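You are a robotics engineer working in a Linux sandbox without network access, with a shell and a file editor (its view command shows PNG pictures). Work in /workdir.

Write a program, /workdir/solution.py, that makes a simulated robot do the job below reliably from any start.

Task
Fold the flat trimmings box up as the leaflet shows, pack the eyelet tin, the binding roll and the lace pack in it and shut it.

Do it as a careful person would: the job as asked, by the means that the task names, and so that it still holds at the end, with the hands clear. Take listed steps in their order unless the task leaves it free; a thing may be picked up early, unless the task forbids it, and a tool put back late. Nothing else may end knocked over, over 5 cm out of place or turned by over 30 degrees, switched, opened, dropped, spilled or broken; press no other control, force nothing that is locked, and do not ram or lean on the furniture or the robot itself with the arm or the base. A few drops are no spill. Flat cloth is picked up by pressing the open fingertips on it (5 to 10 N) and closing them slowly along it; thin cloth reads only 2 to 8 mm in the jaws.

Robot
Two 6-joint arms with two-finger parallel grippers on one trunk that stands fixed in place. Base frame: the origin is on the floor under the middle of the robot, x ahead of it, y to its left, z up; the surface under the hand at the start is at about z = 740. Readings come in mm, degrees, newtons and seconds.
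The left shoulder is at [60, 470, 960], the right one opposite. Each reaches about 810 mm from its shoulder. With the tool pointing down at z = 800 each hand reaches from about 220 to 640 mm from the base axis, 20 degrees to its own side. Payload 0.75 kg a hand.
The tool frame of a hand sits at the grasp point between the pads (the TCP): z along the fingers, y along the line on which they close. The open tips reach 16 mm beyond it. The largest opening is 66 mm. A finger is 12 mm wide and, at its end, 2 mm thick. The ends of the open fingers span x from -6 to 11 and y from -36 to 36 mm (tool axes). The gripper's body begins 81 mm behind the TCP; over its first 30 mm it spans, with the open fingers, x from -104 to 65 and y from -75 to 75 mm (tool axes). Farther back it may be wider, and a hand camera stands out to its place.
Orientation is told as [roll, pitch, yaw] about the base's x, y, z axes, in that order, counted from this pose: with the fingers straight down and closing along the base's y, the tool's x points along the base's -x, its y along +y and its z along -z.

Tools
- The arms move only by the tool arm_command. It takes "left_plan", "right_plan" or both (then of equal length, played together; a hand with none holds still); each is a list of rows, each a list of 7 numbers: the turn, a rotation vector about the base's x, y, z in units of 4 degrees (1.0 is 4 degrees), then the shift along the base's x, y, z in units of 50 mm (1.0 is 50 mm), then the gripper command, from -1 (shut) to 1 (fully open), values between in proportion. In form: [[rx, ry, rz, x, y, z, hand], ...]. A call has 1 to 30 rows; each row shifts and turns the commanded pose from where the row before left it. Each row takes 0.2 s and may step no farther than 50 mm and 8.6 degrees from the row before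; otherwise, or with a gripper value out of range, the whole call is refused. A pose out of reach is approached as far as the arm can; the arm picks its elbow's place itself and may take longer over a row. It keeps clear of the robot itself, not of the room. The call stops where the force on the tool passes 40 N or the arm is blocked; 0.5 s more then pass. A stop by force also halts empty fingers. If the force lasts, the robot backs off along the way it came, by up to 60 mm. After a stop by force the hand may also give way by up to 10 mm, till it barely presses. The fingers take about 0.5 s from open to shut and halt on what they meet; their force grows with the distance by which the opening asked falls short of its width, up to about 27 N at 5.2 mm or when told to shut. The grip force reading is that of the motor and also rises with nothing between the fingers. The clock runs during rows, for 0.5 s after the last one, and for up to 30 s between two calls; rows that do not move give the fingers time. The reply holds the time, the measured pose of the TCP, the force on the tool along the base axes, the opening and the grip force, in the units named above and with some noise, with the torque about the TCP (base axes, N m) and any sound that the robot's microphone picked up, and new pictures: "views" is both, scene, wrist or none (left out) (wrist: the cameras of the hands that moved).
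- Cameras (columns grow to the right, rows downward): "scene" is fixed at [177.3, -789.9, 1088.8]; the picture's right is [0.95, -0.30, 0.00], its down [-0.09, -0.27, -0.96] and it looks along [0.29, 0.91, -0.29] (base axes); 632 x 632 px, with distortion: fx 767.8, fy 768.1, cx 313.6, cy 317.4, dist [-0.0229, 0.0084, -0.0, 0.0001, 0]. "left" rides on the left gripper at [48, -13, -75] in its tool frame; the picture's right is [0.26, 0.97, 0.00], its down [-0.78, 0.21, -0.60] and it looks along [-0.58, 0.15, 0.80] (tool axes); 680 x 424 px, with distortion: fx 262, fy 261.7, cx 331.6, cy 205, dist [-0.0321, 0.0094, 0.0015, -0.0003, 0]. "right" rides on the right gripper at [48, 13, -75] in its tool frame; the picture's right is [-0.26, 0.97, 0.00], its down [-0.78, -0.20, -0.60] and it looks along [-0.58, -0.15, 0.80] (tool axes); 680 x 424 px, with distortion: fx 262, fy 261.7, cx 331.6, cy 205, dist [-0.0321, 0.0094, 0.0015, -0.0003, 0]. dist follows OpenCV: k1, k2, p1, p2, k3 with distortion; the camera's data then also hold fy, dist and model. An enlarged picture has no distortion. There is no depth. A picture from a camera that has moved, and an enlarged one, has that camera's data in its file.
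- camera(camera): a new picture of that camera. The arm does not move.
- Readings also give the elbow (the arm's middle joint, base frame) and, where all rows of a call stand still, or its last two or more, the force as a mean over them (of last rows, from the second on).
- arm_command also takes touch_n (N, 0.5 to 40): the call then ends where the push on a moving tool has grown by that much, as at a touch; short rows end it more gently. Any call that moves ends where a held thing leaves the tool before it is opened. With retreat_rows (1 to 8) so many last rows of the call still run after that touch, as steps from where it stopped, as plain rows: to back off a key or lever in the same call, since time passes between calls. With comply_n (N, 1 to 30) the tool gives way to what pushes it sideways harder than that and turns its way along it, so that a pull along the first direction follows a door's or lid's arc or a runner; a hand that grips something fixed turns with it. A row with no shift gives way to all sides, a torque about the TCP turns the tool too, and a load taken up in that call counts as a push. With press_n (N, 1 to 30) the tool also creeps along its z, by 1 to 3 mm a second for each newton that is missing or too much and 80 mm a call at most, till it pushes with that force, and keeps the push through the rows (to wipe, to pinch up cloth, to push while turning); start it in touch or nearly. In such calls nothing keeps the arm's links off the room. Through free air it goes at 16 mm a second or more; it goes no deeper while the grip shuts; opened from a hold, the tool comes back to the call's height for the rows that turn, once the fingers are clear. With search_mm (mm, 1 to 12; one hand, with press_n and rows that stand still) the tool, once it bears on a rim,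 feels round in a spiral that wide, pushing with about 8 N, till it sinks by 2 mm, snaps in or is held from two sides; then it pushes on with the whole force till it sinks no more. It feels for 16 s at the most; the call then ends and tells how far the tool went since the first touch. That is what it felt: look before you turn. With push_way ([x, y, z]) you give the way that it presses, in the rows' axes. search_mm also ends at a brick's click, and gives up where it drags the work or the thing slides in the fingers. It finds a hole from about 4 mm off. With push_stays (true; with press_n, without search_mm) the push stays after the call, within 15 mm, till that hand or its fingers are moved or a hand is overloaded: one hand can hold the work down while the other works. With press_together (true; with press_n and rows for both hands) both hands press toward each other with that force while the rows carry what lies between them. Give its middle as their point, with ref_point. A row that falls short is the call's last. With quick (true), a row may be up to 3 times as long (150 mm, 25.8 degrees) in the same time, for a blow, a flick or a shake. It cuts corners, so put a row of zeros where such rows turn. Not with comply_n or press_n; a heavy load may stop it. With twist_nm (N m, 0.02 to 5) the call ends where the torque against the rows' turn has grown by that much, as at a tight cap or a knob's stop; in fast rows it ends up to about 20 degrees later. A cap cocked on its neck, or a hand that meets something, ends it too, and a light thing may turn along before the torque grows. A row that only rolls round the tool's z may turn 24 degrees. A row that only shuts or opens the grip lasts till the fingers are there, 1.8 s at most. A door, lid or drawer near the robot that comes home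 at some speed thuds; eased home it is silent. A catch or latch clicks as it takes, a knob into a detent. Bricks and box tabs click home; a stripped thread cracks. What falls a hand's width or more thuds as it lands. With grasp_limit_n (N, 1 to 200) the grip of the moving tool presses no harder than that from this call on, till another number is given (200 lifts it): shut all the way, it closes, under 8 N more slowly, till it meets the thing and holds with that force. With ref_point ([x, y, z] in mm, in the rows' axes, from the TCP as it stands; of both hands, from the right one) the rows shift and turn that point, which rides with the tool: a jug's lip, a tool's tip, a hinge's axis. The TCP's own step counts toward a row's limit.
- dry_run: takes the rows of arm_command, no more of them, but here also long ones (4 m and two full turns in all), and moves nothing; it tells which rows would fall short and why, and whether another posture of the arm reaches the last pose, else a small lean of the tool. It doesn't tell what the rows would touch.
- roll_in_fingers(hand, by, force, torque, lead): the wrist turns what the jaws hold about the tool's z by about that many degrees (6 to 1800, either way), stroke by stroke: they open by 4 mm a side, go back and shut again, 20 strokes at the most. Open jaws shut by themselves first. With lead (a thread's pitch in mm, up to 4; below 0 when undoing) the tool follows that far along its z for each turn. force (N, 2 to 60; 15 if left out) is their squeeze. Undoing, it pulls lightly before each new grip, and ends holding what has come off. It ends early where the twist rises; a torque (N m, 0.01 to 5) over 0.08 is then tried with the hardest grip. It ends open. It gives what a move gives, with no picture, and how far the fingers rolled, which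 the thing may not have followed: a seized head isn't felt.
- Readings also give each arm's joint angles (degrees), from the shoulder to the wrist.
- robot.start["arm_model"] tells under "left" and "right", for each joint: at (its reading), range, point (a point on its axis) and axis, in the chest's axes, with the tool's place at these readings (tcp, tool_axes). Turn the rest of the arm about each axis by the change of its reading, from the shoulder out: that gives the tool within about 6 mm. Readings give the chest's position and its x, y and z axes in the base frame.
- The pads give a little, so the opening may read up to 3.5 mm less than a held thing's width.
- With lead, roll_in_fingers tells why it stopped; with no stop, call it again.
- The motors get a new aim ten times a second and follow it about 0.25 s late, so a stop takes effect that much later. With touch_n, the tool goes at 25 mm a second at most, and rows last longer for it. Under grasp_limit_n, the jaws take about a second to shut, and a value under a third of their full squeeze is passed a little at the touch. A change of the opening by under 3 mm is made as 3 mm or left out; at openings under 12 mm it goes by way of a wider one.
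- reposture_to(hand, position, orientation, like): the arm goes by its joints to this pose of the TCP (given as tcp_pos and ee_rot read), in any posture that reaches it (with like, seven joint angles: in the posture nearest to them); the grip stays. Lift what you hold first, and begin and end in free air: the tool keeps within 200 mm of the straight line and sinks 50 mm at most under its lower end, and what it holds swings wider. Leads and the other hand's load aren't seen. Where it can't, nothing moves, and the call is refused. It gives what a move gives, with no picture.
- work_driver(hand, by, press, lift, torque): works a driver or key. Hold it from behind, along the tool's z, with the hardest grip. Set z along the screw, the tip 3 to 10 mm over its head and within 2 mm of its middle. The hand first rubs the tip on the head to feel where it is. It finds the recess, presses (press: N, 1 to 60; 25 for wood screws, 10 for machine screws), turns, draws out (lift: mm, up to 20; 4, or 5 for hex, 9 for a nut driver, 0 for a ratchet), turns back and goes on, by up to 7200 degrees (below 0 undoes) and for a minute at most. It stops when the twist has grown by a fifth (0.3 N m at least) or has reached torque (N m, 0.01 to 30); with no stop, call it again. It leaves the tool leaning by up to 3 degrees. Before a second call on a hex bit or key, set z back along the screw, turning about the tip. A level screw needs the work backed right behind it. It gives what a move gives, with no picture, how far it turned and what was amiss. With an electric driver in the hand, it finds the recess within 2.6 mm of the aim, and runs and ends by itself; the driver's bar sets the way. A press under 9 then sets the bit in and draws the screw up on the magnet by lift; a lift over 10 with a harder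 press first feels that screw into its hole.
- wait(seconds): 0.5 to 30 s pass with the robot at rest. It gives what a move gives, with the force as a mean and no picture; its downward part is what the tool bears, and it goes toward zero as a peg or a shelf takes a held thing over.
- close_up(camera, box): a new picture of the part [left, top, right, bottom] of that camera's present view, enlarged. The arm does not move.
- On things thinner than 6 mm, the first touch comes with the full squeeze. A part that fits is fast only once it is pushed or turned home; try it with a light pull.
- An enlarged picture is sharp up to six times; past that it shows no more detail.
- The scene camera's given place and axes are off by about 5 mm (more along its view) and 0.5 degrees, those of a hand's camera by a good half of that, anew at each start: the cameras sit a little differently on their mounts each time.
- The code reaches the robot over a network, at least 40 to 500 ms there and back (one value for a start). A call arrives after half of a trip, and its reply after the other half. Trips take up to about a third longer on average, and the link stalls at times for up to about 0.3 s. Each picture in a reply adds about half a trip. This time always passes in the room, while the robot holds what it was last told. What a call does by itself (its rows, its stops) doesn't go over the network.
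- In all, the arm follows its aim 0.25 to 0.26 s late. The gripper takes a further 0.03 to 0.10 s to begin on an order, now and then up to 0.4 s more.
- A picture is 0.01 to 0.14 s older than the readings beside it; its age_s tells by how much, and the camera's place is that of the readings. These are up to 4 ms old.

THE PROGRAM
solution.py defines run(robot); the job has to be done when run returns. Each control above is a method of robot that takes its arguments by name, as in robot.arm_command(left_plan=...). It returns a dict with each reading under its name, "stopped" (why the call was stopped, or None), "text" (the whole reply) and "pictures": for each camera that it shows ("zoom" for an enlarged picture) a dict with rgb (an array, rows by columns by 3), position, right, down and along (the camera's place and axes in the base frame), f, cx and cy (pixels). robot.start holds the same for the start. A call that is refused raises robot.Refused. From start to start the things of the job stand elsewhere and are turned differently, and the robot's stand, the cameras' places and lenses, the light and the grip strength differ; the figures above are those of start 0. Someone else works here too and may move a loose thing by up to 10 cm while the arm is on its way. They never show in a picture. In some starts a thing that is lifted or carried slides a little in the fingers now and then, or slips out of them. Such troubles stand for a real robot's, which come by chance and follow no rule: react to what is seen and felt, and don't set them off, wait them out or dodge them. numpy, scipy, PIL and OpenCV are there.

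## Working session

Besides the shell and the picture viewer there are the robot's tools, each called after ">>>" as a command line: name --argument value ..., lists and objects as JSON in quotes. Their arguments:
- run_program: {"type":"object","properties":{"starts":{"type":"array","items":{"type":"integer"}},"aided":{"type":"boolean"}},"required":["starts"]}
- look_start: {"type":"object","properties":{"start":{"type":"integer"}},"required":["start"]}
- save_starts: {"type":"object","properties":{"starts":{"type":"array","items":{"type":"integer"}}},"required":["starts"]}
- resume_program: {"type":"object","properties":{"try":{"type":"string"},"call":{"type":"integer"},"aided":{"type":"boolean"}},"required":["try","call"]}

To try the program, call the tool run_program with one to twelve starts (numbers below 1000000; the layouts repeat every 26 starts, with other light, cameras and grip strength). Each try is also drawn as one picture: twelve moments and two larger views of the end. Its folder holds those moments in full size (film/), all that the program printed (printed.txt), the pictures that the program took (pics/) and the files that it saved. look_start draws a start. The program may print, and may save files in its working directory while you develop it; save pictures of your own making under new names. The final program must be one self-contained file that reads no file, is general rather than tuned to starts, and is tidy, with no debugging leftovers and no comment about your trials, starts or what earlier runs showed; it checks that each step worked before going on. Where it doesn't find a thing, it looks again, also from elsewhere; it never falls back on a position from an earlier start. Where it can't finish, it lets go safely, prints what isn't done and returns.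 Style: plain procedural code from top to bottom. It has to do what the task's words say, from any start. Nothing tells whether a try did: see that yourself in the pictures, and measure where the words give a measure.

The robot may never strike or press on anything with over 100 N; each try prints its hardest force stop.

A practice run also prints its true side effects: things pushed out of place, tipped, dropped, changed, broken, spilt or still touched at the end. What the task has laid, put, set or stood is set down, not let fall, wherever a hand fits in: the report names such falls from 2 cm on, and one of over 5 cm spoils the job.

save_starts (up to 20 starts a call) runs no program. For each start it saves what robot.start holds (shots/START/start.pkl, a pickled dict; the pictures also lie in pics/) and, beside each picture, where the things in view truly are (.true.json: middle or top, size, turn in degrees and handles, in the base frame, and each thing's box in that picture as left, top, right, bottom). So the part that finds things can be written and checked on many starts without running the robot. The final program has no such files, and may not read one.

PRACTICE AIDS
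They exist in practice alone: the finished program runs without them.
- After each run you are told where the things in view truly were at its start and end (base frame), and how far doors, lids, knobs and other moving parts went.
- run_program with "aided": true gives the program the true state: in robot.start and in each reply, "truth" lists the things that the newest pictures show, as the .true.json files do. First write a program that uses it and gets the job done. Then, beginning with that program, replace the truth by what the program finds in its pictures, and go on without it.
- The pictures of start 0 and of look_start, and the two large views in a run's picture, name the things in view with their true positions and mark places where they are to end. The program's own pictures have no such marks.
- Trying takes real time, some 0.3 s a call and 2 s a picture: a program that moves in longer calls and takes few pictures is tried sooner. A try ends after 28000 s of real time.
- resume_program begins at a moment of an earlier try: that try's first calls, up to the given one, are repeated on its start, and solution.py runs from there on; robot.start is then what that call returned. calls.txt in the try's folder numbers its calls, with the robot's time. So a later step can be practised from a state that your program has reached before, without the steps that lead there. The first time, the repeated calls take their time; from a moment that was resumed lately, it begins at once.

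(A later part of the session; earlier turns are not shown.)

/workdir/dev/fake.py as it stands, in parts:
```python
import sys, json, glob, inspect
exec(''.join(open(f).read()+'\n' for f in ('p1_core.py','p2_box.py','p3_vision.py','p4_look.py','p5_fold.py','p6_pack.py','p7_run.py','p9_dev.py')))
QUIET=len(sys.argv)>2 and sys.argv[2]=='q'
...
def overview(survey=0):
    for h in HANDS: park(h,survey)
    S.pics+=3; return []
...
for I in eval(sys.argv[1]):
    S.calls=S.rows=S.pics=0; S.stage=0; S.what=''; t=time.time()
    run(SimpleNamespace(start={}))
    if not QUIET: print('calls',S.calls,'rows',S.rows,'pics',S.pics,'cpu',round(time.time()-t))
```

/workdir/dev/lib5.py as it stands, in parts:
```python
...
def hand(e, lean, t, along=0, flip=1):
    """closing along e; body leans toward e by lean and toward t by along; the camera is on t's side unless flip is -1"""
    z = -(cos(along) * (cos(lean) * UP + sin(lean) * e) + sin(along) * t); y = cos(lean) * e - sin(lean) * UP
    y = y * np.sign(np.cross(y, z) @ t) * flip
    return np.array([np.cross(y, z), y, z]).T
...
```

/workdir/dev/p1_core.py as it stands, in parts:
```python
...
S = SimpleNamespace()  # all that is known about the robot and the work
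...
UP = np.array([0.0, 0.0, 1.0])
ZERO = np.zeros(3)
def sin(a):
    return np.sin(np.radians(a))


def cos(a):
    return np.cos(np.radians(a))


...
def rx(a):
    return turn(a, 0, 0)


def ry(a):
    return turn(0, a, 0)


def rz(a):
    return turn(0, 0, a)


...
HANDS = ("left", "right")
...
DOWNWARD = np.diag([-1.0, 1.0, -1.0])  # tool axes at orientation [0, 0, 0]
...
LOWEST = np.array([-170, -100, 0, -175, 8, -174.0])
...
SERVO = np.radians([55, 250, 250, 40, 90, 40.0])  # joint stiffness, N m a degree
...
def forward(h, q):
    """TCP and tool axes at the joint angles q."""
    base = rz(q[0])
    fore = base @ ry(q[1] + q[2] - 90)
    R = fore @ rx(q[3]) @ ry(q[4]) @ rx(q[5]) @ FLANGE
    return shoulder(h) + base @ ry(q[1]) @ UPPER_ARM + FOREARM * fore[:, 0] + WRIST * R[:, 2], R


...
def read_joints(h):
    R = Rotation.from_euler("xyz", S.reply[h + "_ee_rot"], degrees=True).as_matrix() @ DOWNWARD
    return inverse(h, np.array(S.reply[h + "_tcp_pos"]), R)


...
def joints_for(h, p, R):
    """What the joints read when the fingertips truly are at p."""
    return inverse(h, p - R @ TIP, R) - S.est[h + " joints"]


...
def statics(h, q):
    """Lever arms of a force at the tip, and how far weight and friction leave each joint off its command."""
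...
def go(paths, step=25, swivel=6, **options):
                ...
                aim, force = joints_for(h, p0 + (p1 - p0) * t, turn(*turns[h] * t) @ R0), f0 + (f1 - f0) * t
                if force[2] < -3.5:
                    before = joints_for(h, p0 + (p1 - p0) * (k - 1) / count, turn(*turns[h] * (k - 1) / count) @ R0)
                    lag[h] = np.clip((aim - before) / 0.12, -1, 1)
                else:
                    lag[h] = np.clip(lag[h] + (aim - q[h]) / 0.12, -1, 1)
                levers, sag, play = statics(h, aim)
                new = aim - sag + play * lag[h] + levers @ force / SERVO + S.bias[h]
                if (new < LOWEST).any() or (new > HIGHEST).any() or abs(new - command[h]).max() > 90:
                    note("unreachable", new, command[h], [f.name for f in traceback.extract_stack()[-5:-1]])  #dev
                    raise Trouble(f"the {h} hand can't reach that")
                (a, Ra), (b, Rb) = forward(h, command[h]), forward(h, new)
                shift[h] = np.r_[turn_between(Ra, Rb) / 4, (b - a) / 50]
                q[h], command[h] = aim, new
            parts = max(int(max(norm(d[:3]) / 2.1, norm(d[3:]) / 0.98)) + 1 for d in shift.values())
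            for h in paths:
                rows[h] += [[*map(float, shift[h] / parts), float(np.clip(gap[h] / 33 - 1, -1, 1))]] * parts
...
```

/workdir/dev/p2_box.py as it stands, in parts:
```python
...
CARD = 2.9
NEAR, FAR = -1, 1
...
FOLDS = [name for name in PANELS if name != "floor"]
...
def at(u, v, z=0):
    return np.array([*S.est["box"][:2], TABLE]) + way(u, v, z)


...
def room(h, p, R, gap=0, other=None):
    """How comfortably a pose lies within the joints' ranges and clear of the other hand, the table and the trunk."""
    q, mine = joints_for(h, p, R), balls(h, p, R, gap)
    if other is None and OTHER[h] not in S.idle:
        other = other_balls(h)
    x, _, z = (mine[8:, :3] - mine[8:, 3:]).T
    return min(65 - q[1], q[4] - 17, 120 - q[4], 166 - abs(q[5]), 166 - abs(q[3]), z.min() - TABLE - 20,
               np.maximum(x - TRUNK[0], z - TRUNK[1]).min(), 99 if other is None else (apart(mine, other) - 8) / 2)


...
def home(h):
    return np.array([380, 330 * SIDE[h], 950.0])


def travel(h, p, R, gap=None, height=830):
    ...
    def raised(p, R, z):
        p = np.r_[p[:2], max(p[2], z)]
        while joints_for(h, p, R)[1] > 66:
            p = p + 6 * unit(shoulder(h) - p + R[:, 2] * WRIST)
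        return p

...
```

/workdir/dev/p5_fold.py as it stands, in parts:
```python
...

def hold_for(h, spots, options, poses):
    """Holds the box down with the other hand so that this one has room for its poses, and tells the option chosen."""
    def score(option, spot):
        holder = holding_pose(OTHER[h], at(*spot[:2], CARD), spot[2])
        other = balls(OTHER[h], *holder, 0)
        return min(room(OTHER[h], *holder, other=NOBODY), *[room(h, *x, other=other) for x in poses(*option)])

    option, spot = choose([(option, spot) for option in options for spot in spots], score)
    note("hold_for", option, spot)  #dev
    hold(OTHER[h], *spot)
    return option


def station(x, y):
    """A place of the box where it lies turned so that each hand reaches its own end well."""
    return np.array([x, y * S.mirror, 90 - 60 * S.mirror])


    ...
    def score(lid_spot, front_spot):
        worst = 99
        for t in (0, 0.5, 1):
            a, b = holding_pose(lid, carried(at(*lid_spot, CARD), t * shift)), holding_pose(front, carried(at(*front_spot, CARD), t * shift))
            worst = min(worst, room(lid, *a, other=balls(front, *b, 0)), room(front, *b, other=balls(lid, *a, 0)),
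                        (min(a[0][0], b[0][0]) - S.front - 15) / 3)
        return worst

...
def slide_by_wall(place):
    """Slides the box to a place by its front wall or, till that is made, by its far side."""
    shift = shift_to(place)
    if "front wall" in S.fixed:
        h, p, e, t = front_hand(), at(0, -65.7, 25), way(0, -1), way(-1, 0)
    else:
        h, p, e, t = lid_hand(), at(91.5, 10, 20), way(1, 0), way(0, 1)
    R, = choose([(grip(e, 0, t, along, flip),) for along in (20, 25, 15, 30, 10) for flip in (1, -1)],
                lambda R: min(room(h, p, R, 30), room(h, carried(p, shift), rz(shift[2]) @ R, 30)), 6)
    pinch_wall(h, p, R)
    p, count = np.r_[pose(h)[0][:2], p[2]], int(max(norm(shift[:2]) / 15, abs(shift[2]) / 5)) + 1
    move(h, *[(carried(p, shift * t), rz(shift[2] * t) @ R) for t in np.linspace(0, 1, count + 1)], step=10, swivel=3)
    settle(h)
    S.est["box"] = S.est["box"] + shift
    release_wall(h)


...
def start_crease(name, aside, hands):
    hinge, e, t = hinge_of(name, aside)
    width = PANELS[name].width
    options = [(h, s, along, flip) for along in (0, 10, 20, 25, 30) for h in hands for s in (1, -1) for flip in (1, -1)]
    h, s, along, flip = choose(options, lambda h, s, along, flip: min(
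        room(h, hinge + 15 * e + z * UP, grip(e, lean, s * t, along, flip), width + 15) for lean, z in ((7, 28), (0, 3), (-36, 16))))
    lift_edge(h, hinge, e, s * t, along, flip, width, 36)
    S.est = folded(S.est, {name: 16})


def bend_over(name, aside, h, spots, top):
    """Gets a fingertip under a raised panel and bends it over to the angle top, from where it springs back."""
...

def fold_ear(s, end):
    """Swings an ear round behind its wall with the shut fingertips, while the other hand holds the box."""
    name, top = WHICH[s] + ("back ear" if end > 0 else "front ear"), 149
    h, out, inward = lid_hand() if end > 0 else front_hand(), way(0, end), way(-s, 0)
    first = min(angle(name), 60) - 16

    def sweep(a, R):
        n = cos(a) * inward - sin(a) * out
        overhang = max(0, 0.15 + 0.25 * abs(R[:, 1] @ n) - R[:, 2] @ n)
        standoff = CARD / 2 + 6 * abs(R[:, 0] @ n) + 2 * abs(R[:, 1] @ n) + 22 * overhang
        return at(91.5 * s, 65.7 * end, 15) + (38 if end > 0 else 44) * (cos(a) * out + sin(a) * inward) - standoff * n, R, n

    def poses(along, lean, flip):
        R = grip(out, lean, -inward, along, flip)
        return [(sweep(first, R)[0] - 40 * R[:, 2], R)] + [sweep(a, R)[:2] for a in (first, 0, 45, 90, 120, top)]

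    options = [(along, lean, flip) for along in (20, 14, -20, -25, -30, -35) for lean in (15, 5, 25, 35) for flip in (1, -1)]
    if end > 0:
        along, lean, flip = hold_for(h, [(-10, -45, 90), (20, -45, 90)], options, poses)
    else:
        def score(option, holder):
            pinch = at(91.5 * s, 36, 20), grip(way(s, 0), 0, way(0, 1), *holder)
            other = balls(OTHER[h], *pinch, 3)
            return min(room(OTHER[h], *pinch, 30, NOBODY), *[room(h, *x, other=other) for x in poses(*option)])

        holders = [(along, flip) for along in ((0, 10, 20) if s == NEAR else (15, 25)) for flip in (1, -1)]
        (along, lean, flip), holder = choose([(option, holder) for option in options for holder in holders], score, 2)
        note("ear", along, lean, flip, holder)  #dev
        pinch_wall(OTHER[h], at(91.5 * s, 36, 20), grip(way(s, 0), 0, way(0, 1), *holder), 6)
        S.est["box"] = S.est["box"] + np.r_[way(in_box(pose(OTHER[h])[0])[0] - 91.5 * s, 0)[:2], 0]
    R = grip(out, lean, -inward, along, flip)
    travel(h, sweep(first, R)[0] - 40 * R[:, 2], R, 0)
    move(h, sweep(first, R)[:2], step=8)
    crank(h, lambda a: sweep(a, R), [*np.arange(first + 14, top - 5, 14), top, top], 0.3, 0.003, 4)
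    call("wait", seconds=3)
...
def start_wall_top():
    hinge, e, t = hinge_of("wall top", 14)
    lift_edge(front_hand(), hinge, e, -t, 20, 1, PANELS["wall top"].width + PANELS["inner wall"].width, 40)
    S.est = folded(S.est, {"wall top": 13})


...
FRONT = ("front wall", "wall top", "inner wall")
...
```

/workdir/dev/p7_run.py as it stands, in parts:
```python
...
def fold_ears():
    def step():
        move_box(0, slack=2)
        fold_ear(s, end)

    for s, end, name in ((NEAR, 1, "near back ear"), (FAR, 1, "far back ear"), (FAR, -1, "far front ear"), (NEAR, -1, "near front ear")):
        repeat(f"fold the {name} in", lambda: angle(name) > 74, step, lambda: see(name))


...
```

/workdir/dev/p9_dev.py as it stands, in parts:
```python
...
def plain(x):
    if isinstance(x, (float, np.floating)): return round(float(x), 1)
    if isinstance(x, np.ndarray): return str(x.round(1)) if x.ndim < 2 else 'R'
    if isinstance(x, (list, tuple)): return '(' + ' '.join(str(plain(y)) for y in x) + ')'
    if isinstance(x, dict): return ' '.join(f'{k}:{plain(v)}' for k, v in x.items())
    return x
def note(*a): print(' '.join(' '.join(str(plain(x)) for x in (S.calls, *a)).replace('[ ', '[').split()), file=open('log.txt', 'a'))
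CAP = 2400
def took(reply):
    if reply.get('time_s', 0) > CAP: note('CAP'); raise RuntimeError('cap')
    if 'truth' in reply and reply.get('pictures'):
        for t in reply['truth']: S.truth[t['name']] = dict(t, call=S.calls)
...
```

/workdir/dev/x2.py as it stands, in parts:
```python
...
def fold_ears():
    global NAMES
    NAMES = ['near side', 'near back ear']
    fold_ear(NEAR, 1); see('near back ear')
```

View /tmp/m.png

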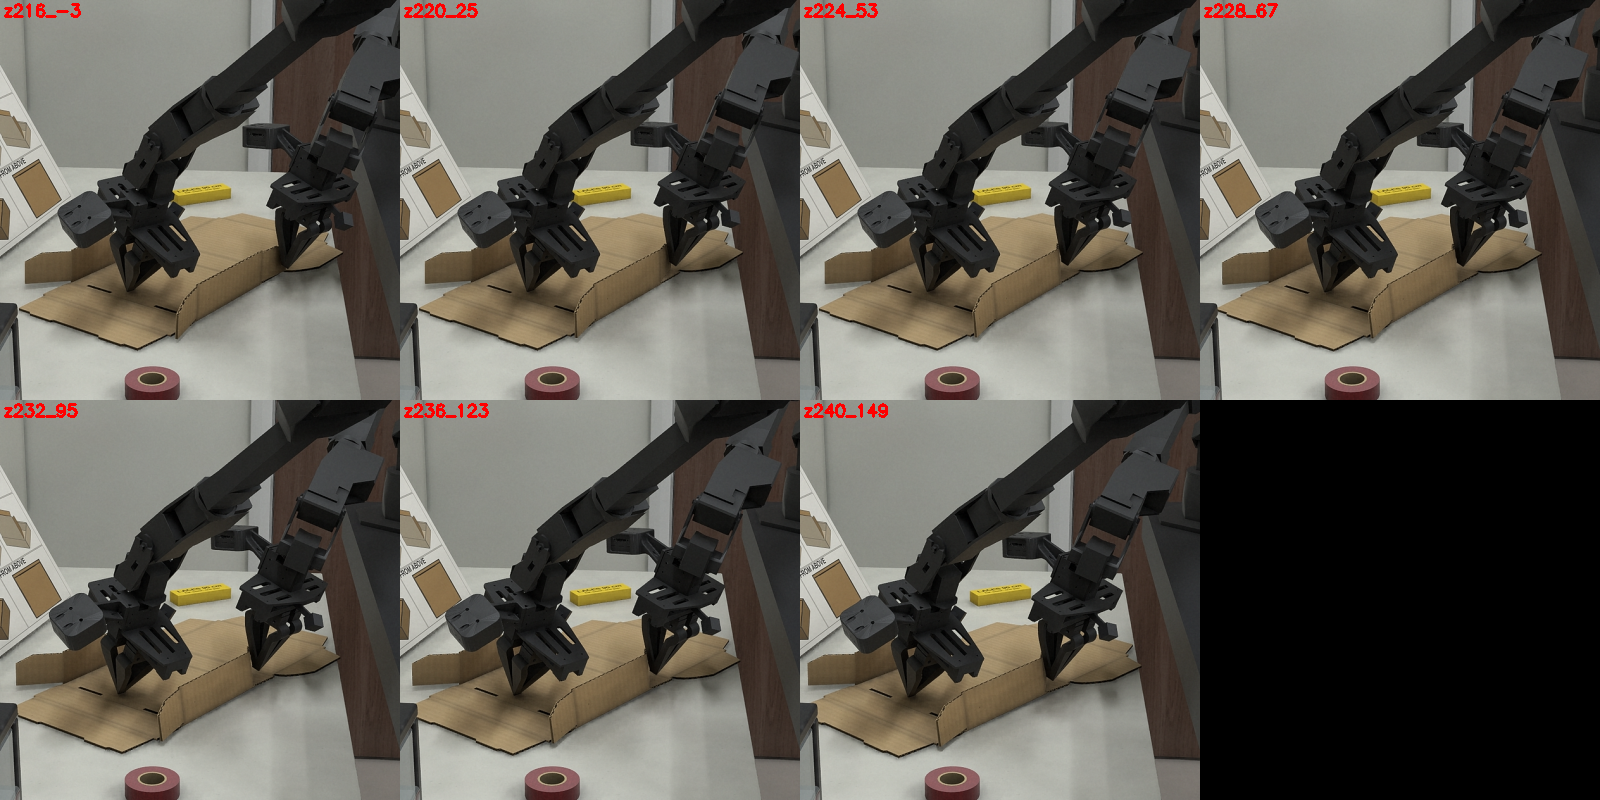

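```bash
cd /workdir/dev; python3 - <<'E'
s=open('p1_core.py').read()
s=s.replace('''                if (new < LOWEST).any()''','''                foresee(h, aim, lag[h], force)  #dev
                if (new < LOWEST).any()''')
open('p1_core.py','w').write(s)
s=open('p9_dev.py').read()
s=s.replace('''def took(reply):
''','''S.peak = {h: (0, 0) for h in HANDS}; S.foreseen = {}
def foresee(h, q, lag, force):
    lev, sag, play = statics(h, q); fore = rz(q[0]) @ ry(q[1] + q[2] - 90)
    axes = np.array([UP, rz(q[0])[:, 1], rz(q[0])[:, 1], fore[:, 0], (fore @ rx(q[3]))[:, 1], forward(h, q)[1][:, 2]])
    S.foreseen[h] = F = np.linalg.lstsq(np.c_[lev, axes], lag * play * SERVO, rcond=0.01)[0][:3] + force
    S.peak[h] = max(S.peak[h], (norm(F), q[2]))
def took(reply):
    for h in HANDS:
        if h in S.foreseen and h + '_wrist_force' in reply:
            print(S.calls, h, *np.round(reply[h + '_wrist_force']), *np.round(-S.foreseen.pop(h)), round(S.peak[h][0]), round(read_joints(h)[2]), file=open('force.txt', 'a'))
            S.peak[h] = (0, 0)
''')
open('p9_dev.py','w').write(s)
E
cat > steps.py <<'E'
import sys
sys.argv=[sys.argv[0],'[]','q']
exec(open('fake.py').read())
def note(*a):
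    if a[0] in ('hold_for','ear','lift','TROUBLE'): S.said.append(' '.join(str(plain(x)) for x in a[1:4 if a[0]=='lift' else 9]))
_choose=choose
def choose(options,score,enough=4):
    o=_choose(options,score,enough); S.scores.append(round(score(*o),1)); return o
def setup(box,angles={},mirror=1,fixed=()):
    vars(S).update(clicks=0, mirror=mirror, held=None, things={}, fixed=set(fixed), hidden=set(), lost=set(), idle=set(HANDS), command={}, goal={}, bias={}, gap=dict.fromkeys(HANDS, 66), calls=0, rows=0, pics=0, front=260)
    S.est = {"box": np.array(box,float), **{name: np.array([angles.get(name,0.0)]) for name in FOLDS}, **{h + " joints": np.zeros(6) for h in HANDS}}
    S.said=[]; S.scores=[]
    for h in HANDS:
        S.goal[h]=[home(h),DOWNWARD,ZERO]; S.bias[h]=np.zeros(6); S.command[h]=read_joints(h)
    overview(); S.peak = {h: (0, 0) for h in HANDS}
def trial(tag,box,angles,f,**k):
    setup(box,angles,**k)
    try: f(); overview()
    except Trouble as t: S.said.append('!!'+str(t))
    print(tag,box,S.said,S.scores,' '.join('%s %.0fN q3=%.0f'%(h[0],*S.peak[h]) for h in HANDS).replace("'",''))
W={'near side':84,'far side':84}
EARS={'near back ear':88,'far back ear':88,'near front ear':88,'far front ear':88}
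FR={**W,**EARS,'front wall':89,'wall top':88,'inner wall':92}
E
cat > /tmp/a.py <<'E'
exec(open('steps.py').read())
b=[426,-30,30]
trial('ns lift',b,{},lambda:start_crease('near side',-48,['right']))
trial('ns bend',b,{'near side':14},lambda:bend_over('near side',-34,'right',[(10, 25, 90), (10, 25, 0), (30, 45, 90)],147))
trial('fs lift',b,{'near side':84},lambda:start_crease('far side',25,['left']))
trial('fs bend',b,{'near side':84,'far side':14},lambda:bend_over('far side',17,'left',[(-10, -45, 90), (-30, -45, 90)],147))
for s,e in ((NEAR,1),(FAR,1),(FAR,-1),(NEAR,-1)): trial('ear %d %d'%(s,e),b,{**W,**{n:-10 for n in EARS}},lambda:fold_ear(s,e))
trial('wt',b,{**W,**EARS},start_wall_top)
trial('roll',b,{**W,**EARS,'wall top':13},roll_front)
for b in ([489,-82,30],[526,-82,30]):
    trial('nw lift',b,FR,lambda:start_crease('near wing',0,['right','left']))
    trial('nw bend',b,{**FR,'near wing':14},lambda:bend_over('near wing',0,'right',[(30, 200, 0), (30, 200, 90), (50, 210, 90)],161))
    trial('fw lift',b,FR,lambda:start_crease('far wing',15,['left','right']))
    trial('fw bend',b,{**FR,'far wing':14},lambda:bend_over('far wing',15,'left',[(-15, 150, 0), (-15, 150, 90), (-30, 130, 90)],161))
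    trial('fl lift',b,FR,lambda:start_crease('flap',20,['left','right']))
    trial('fl bend',b,{**FR,'flap':14},lambda:bend_over('flap',20,'left',[(0, 155, 90), (0, 135, 90), (0, 155, 0)],113))
    trial('slide',b,FR,lambda:slide_by_wall(station(420,-25)),fixed=FRONT)
b=[420,-25,30]; L={**FR,'near wing':95,'far wing':95,'flap':60}
trial('raise',b,L,raise_back); trial('raise2',b,{**L,'back wall':20},raise_back); trial('shut',b,{**L,'back wall':40},shut_lid)
E
python3 /tmp/a.py
```

```text
Traceback (most recent call last):
  File "/tmp/a.py", line 3, in <module>
    trial('ns lift',b,{},lambda:start_crease('near side',-48,['right']))
    ~~~~~^^^^^^^^^^^^^^^^^^^^^^^^^^^^^^^^^^^^^^^^^^^^^^^^^^^^^^^^^^^^^^^
  File "<string>", line 18, in trial
  File "/tmp/a.py", line 3, in <lambda>
    trial('ns lift',b,{},lambda:start_crease('near side',-48,['right']))
                                ~~~~~~~~~~~~^^^^^^^^^^^^^^^^^^^^^^^^^^^
  File "<string>", line 1226, in start_crease
  File "<string>", line 1215, in lift_edge
AttributeError: 'types.SimpleNamespace' object has no attribute 'reply'
```

```bash
cd /workdir/dev; sed -i "s/    S.said=\[\]; S.scores=\[\]/    S.said=[]; S.scores=[]; S.reply={h+'_gripper_force':0 for h in HANDS}/" steps.py; sed -i "s/S.calls=S.rows=S.pics=0; S.stage=0;/S.calls=S.rows=S.pics=0; S.stage=0; RP={h+'_gripper_force':0 for h in HANDS};/; s/start={}/start=RP/" fake.py; cp /tmp/a.py allsteps.py; python3 allsteps.py
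```

```text
ns lift [426, -30, 30] ['right 20 1'] [np.float64(5.1)] l 0N q3=0 r 47N q3=57
ns bend [426, -30, 30] ['(1 10 -1) (10 25 90)'] [np.float64(4.8)] l 24N q3=72 r 23N q3=96
fs lift [426, -30, 30] ['left 20 1'] [np.float64(9.8)] l 44N q3=60 r 0N q3=0
fs bend [426, -30, 30] ['(1 35 1) (-10 -45 90)'] [np.float64(4.5)] l 34N q3=60 r 21N q3=80
ear -1 1 [426, -30, 30] ['(20 5 1) (20 -45 90)'] [np.float64(8.6)] l 36N q3=57 r 22N q3=77
ear 1 1 [426, -30, 30] ['(20 15 1) (-10 -45 90)'] [np.float64(8.3)] l 36N q3=58 r 21N q3=80
ear 1 -1 [426, -30, 30] ['-30 15 -1 (15 -1)'] [np.float64(2.5)] l 38N q3=53 r 40N q3=52
ear -1 -1 [426, -30, 30] ['-20 15 1 (20 1)'] [np.float64(4.6)] l 25N q3=70 r 91N q3=28
wt [426, -30, 30] ['right 20 1'] [] l 0N q3=0 r 40N q3=72
roll [426, -30, 30] [] [] l 23N q3=74 r 30N q3=90
nw lift [489, -82, 30] ['left 0 1'] [np.float64(11.8)] l 40N q3=69 r 0N q3=0
nw bend [489, -82, 30] ['(-1 35 1) (30 200 0)'] [np.float64(4.4)] l 21N q3=81 r 26N q3=88
fw lift [489, -82, 30] ['left 0 1'] [np.float64(13.3)] l 41N q3=64 r 0N q3=0
fw bend [489, -82, 30] ['(1 10 1) (-15 150 0)'] [np.float64(7.0)] l 36N q3=55 r 26N q3=69
fl lift [489, -82, 30] ['left 20 1'] [np.float64(4.4)] l 50N q3=53 r 0N q3=0
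fl bend [489, -82, 30] ['(1 10 -1) (0 155 90)'] [np.float64(7.5)] l 21N q3=104 r 27N q3=66
slide [489, -82, 30] [] [np.float64(17.7)] l 17N q3=95 r 24N q3=81
nw lift [526, -82, 30] ['left 0 1'] [np.float64(6.4)] l 45N q3=57 r 0N q3=0
nw bend [526, -82, 30] ['(1 0 1) (50 210 90)'] [np.float64(8.7)] l 22N q3=79 r 32N q3=67
fw lift [526, -82, 30] ['left 0 1'] [np.float64(5.5)] l 52N q3=42 r 0N q3=0
fw bend [526, -82, 30] ['(1 20 1) (-15 150 0)'] [np.float64(5.7)] l 35N q3=57 r 28N q3=65
fl lift [526, -82, 30] ['left 30 -1'] [np.float64(0.8)] l 56N q3=39 r 0N q3=0
fl bend [526, -82, 30] ['(1 10 1) (0 155 90)'] [np.float64(5.2)] l 23N q3=96 r 29N q3=62
slide [526, -82, 30] [] [np.float64(16.3)] l 20N q3=86 r 27N q3=71
raise [420, -25, 30] [] [np.float64(11.0)] l 34N q3=55 r 22N q3=78
raise2 [420, -25, 30] [] [np.float64(19.4)] l 20N q3=95 r 22N q3=78
shut [420, -25, 30] [] [np.float64(10.7), np.float64(16.2)] l 23N q3=85 r 29N q3=66
```

```bash
cd /workdir/dev; python3 - <<'E'
s=open('p2_box.py').read()
s=s.replace('''    """How comfortably a pose lies within the joints' ranges and clear of the other hand, the table and the trunk."""''',
'''    """How comfortably a pose lies within the joints' ranges and clear of the other hand, the table and the trunk.

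    The elbow is to stay well bent: on a stretched arm the joints' friction reads as a force that stops the hand."""''')
s=s.replace("return min(65 - q[1], q[4] - 17,","return min(65 - q[1], (q[2] - 48) / 4, q[4] - 17,")
s=s.replace('''        p = np.r_[p[:2], max(p[2], z)]
        while joints_for(h, p, R)[1] > 66:
''','''        p = np.r_[p[:2], max(p[2], z)]
        while (q := joints_for(h, p, R))[1] > 64 or q[2] < 58:
''')
open('p2_box.py','w').write(s)
s=open('p5_fold.py').read()
s=s.replace('''for lean, z in ((7, 28), (0, 3), (-36, 16))))''','''for lean, z in ((7, 28), (0, 3), (-36, 16))), 7)''')
s=s.replace('''        overhang = max(0, 0.15 + 0.25 * abs(R[:, 1] @ n) - R[:, 2] @ n)
        standoff = CARD / 2 + 6 * abs(R[:, 0] @ n) + 2 * abs(R[:, 1] @ n) + 22 * overhang
        return at(91.5 * s, 65.7 * end, 15) + (38 if end > 0 else 44) * (cos(a) * out + sin(a) * inward) - standoff * n, R, n
''','''        corners, edges = SHUT_TIP @ R.T, SHUT_EDGES @ R.T
        standoff = CARD / 2 + (np.r_[corners, corners + edges * 23 / edges[:, 2:]] @ n).max()
        return at(91.5 * s, 65.7 * end, 15) + (38 if end > 0 else 44) * (cos(a) * out + sin(a) * inward) - standoff * n, R, n
''')
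s=s.replace('''def fold_ear(s, end):''','''# The corners of the shut fingertips, and the ways in which the fingers' edges run from them.
SHUT_TIP = np.array([(6 * x, 2 * y, 0) for x in (1, -1) for y in (1, -1)])
SHUT_EDGES = np.array([(0.15 * x, 0.28 * y, -1) for x in (1, -1) for y in (1, -1)])


def fold_ear(s, end):''')
s=s.replace('''    options = [(along, lean, flip) for along in (20, 14, -20, -25, -30, -35) for lean in (15, 5, 25, 35) for flip in (1, -1)]
    if end > 0:
        along, lean, flip = hold_for(h, [(-10, -45, 90), (20, -45, 90)], options, poses)
''','''    if end > 0:
        options = [(along, lean, flip) for along, lean in ((20, 15), (20, 20), (17, 20), (25, 15), (14, 23)) for flip in (1, -1)]
        along, lean, flip = hold_for(h, [(-10, -45, 90), (20, -45, 90)], options, poses)
''')
s=s.replace('''        holders = [(along, flip) for along in ((0, 10, 20) if s == NEAR else (15, 25)) for flip in (1, -1)]
''','''        options = [(along, lean, flip) for along in (20, 10, 0, -10, -20, -25, -30, -35) for lean in (15, 8) for flip in (1, -1)]
        holders = [(along, flip) for along in ((0, 10, 20) if s == NEAR else (15, 25)) for flip in (1, -1)]
''')
open('p5_fold.py','w').write(s)
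E
sed -i 's/round(score(\*o),1)/round(float(score(*o)),1)/' steps.py; python3 allsteps.py
```

```text
ns lift [426, -30, 30] ['right 30 -1'] [3.9] l 0N q3=0 r 44N q3=63
ns bend [426, -30, 30] ['(1 10 -1) (10 25 90)'] [4.8] l 24N q3=72 r 23N q3=96
fs lift [426, -30, 30] ['left 30 -1', "!!the left hand can't reach that"] [6.3] l 38N q3=74 r 0N q3=0
fs bend [426, -30, 30] ['(1 35 -1) (-10 -45 90)'] [2.8] l 33N q3=61 r 21N q3=80
ear -1 1 [426, -30, 30] ['(14 23 1) (-10 -45 90)'] [0.9] l 24N q3=81 r 21N q3=80
ear 1 1 [426, -30, 30] ['(20 20 1) (-10 -45 90)'] [4.2] l 31N q3=65 r 21N q3=80
ear 1 -1 [426, -30, 30] ['-30 8 -1 (15 -1)'] [0.1] l 30N q3=60 r 44N q3=48
ear -1 -1 [426, -30, 30] ['-10 8 1 (20 1)'] [1.2] l 25N q3=70 r 30N q3=65
wt [426, -30, 30] ['right 20 1'] [] l 0N q3=0 r 40N q3=72
roll [426, -30, 30] [] [] l 23N q3=74 r 30N q3=90
nw lift [489, -82, 30] ['left 10 1'] [8.6] l 37N q3=82 r 0N q3=0
nw bend [489, -82, 30] ['(-1 35 1) (30 200 0)'] [4.4] l 21N q3=81 r 26N q3=88
fw lift [489, -82, 30] ['left 10 -1', "!!the left hand can't reach that"] [7.2] l 36N q3=79 r 0N q3=0
fw bend [489, -82, 30] ['(1 20 1) (-15 150 0)'] [5.4] l 27N q3=72 r 26N q3=69
fl lift [489, -82, 30] ['left 30 -1'] [3.3] l 46N q3=59 r 0N q3=0
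fl bend [489, -82, 30] ['(1 10 -1) (0 155 90)'] [6.2] l 21N q3=104 r 27N q3=66
slide [489, -82, 30] [] [8.2] l 17N q3=95 r 24N q3=81
nw lift [526, -82, 30] ['left 20 1'] [9.3] l 37N q3=85 r 0N q3=0
nw bend [526, -82, 30] ['(1 0 1) (50 210 90)'] [4.5] l 22N q3=79 r 32N q3=67
fw lift [526, -82, 30] ['left 20 -1', "!!the left hand can't reach that"] [7.3] l 37N q3=79 r 0N q3=0
fw bend [526, -82, 30] ['(1 30 1) (-15 150 0)'] [5.1] l 28N q3=71 r 28N q3=65
fl lift [526, -82, 30] ['left 30 -1'] [0.8] l 54N q3=49 r 0N q3=0
fl bend [526, -82, 30] ['(1 10 1) (0 155 90)'] [5.1] l 23N q3=96 r 29N q3=62
slide [526, -82, 30] [] [7.1] l 20N q3=86 r 25N q3=78
raise [420, -25, 30] [] [3.5] l 30N q3=62 r 22N q3=78
raise2 [420, -25, 30] [] [12.0] l 20N q3=95 r 22N q3=78
shut [420, -25, 30] [] [4.8, 9.3] l 23N q3=85 r 29N q3=66
```

```bash
cd /workdir/dev; ls -la; wc -l p*.py; cat build.sh
```

```text
total 560
drwxr-xr-x 2 agent agent  4096 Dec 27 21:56 .
drwxr-xr-x 8 agent agent  4096 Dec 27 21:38 ..
-rw-r--r-- 1 agent agent  1593 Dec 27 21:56 allsteps.py
-rwxr-xr-x 1 agent agent   598 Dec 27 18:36 build.sh
-rw-r--r-- 1 agent agent   730 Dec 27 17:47 c1.py
-rw-r--r-- 1 agent agent   930 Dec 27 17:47 c2.py
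-rw-r--r-- 1 agent agent  1618 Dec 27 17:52 c3.py
-rw-r--r-- 1 agent agent  1033 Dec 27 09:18 e1.py
-rw-r--r-- 1 agent agent   700 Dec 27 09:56 e10.py
-rw-r--r-- 1 agent agent  1177 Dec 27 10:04 e11.py
-rw-r--r-- 1 agent agent  1011 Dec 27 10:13 e12.py
-rw-r--r-- 1 agent agent  1199 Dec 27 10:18 e13.py
-rw-r--r-- 1 agent agent  1882 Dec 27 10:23 e14.py
-rw-r--r-- 1 agent agent   851 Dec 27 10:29 e15.py
-rw-r--r-- 1 agent agent   766 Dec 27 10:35 e16.py
-rw-r--r-- 1 agent agent   859 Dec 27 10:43 e17.py
-rw-r--r-- 1 agent agent  1057 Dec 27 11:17 e18.py
-rw-r--r-- 1 agent agent   812 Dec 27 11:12 e19.py
-rw-r--r-- 1 agent agent   917 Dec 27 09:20 e2.py
-rw-r--r-- 1 agent agent   844 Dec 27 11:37 e20.py
-rw-r--r-- 1 agent agent   387 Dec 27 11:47 e21.py
-rw-r--r-- 1 agent agent   340 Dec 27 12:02 e22.py
-rw-r--r-- 1 agent agent   906 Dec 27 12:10 e23.py
-rw-r--r-- 1 agent agent   268 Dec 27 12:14 e24.py
-rw-r--r-- 1 agent agent  1168 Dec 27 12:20 e25.py
-rw-r--r-- 1 agent agent  1304 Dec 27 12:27 e26.py
-rw-r--r-- 1 agent agent   219 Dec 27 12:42 e27.py
-rw-r--r-- 1 agent agent  1504 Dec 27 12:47 e28.py
-rw-r--r-- 1 agent agent   727 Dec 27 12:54 e29.py
-rw-r--r-- 1 agent agent  1364 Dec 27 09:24 e3.py
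-rw-r--r-- 1 agent agent   261 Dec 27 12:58 e30.py
-rw-r--r-- 1 agent agent   557 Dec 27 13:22 e31.py
-rw-r--r-- 1 agent agent   339 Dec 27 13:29 e32.py
-rw-r--r-- 1 agent agent  1687 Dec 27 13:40 e33.py
-rw-r--r-- 1 agent agent  1782 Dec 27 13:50 e34.py
-rw-r--r-- 1 agent agent  1752 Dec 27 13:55 e35.py
-rw-r--r-- 1 agent agent   890 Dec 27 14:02 e36.py
-rw-r--r-- 1 agent agent   809 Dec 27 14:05 e37.py
-rw-r--r-- 1 agent agent   496 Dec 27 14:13 e38.py
-rw-r--r-- 1 agent agent   298 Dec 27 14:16 e39.py
-rw-r--r-- 1 agent agent  1243 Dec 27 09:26 e4.py
-rw-r--r-- 1 agent agent  1461 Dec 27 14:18 e40.py
-rw-r--r-- 1 agent agent  1570 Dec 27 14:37 e41.py
-rw-r--r-- 1 agent agent  1184 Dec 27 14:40 e42.py
-rw-r--r-- 1 agent agent  1340 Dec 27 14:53 e43.py
-rw-r--r-- 1 agent agent   516 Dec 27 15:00 e44.py
-rw-r--r-- 1 agent agent   410 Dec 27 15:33 e45.py
-rw-r--r-- 1 agent agent  1513 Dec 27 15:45 e46.py
-rw-r--r-- 1 agent agent   512 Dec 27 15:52 e47.py
-rw-r--r-- 1 agent agent   491 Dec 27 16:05 e48.py
-rw-r--r-- 1 agent agent   365 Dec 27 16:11 e49.py
-rw-r--r-- 1 agent agent  1710 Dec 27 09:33 e5.py
-rw-r--r-- 1 agent agent   590 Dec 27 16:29 e50.py
-rw-r--r-- 1 agent agent   122 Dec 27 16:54 e51.py
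-rw-r--r-- 1 agent agent   771 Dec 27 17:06 e52.py
-rw-r--r-- 1 agent agent  1138 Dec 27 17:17 e53.py
-rw-r--r-- 1 agent agent  1050 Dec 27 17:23 e54.py
-rw-r--r-- 1 agent agent   621 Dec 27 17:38 e55.py
-rw-r--r-- 1 agent agent  1272 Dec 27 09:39 e6.py
-rw-r--r-- 1 agent agent  1086 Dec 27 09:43 e7.py
-rw-r--r-- 1 agent agent   958 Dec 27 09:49 e8.py
-rw-r--r-- 1 agent agent   888 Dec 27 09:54 e9.py
-rw-r--r-- 1 agent agent  2558 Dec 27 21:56 fake.py
-rw-r--r-- 1 agent agent  3507 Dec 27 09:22 fit0.py
-rw-r--r-- 1 agent agent   647 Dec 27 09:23 kin0.py
-rw-r--r-- 1 agent agent   216 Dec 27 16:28 lg.sh
-rw-r--r-- 1 agent agent  2333 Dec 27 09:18 lib0.py
-rw-r--r-- 1 agent agent  4887 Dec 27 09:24 lib1.py
-rw-r--r-- 1 agent agent  7922 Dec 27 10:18 lib2.py
-rw-r--r-- 1 agent agent 12019 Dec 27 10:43 lib3.py
-rw-r--r-- 1 agent agent 17761 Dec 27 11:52 lib4.py
-rw-r--r-- 1 agent agent 27523 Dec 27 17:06 lib5.py
-rw-r--r-- 1 agent agent   608 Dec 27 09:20 mont.py
-rw-r--r-- 1 agent agent  1307 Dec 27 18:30 off.py
-rw-r--r-- 1 agent agent 13179 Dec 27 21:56 p1_core.py
-rw-r--r-- 1 agent agent  8652 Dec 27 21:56 p2_box.py
-rw-r--r-- 1 agent agent 17010 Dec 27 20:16 p3_vision.py
-rw-r--r-- 1 agent agent  7132 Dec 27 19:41 p4_look.py
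-rw-r--r-- 1 agent agent 22304 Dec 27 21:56 p5_fold.py
-rw-r--r-- 1 agent agent  8726 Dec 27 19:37 p6_pack.py
-rw-r--r-- 1 agent agent  7209 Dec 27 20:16 p7_run.py
-rw-r--r-- 1 agent agent  4905 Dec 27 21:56 p9_dev.py
-rw-r--r-- 1 agent agent   705 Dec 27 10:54 ped.py
-rw-r--r-- 1 agent agent  1567 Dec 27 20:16 st.py
-rw-r--r-- 1 agent agent  1441 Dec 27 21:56 steps.py
-rw-r--r-- 1 agent agent   773 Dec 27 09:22 t1.py
-rw-r--r-- 1 agent agent  1486 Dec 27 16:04 t10.py
-rw-r--r-- 1 agent agent   882 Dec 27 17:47 t11.py
-rw-r--r-- 1 agent agent  1974 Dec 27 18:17 t12.py
-rw-r--r-- 1 agent agent  1058 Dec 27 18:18 t13.py
-rw-r--r-- 1 agent agent  1032 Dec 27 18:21 t14.py
-rw-r--r-- 1 agent agent  1103 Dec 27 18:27 t15.py
-rw-r--r-- 1 agent agent   996 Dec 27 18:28 t16.py
-rw-r--r-- 1 agent agent   912 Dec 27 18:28 t17.py
-rw-r--r-- 1 agent agent   798 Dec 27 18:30 t18.py
-rw-r--r-- 1 agent agent  1898 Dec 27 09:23 t2.py
-rw-r--r-- 1 agent agent  1483 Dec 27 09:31 t3.py
-rw-r--r-- 1 agent agent   868 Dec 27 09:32 t4.py
-rw-r--r-- 1 agent agent  1192 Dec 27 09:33 t5.py
-rw-r--r-- 1 agent agent  1402 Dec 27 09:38 t6.py
-rw-r--r-- 1 agent agent  1535 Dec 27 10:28 t7.py
-rw-r--r-- 1 agent agent   304 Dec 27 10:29 t8.py
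-rw-r--r-- 1 agent agent  1004 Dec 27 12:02 t9.py
-rw-r--r-- 1 agent agent   738 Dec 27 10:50 top.py
-rw-r--r-- 1 agent agent  1184 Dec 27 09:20 vis0.py
-rw-r--r-- 1 agent agent  2190 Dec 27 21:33 x1.py
-rw-r--r-- 1 agent agent   584 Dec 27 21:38 x2.py
  352 p1_core.py
  197 p2_box.py
  338 p3_vision.py
  158 p4_look.py
  469 p5_fold.py
  181 p6_pack.py
  180 p7_run.py
   67 p9_dev.py
   12 ped.py
 1954 total
#!/bin/bash
# usage: build.sh [final] | build.sh 'python lines appended'
cd /workdir/dev
if [ "$1" = final ]; then
  for f in p1_core p2_box p3_vision p4_look p5_fold p6_pack p7_run; do grep -v '#dev$' $f.py; printf '\n\n'; done | python3 -c "import sys,re; s=sys.stdin.read(); print(re.sub(r'\n{4,}','\n\n\n',s).rstrip())" > ../solution.py
else
  for f in p1_core p2_box p3_vision p4_look p5_fold p6_pack p7_run p9_dev; do cat $f.py; printf '\n\n'; done > ../solution.py
  printf '%s\n' "$@" >> ../solution.py
fi
python3 -m py_compile ../solution.py && rm -rf ../__pycache__; wc -l ../solution.py
```

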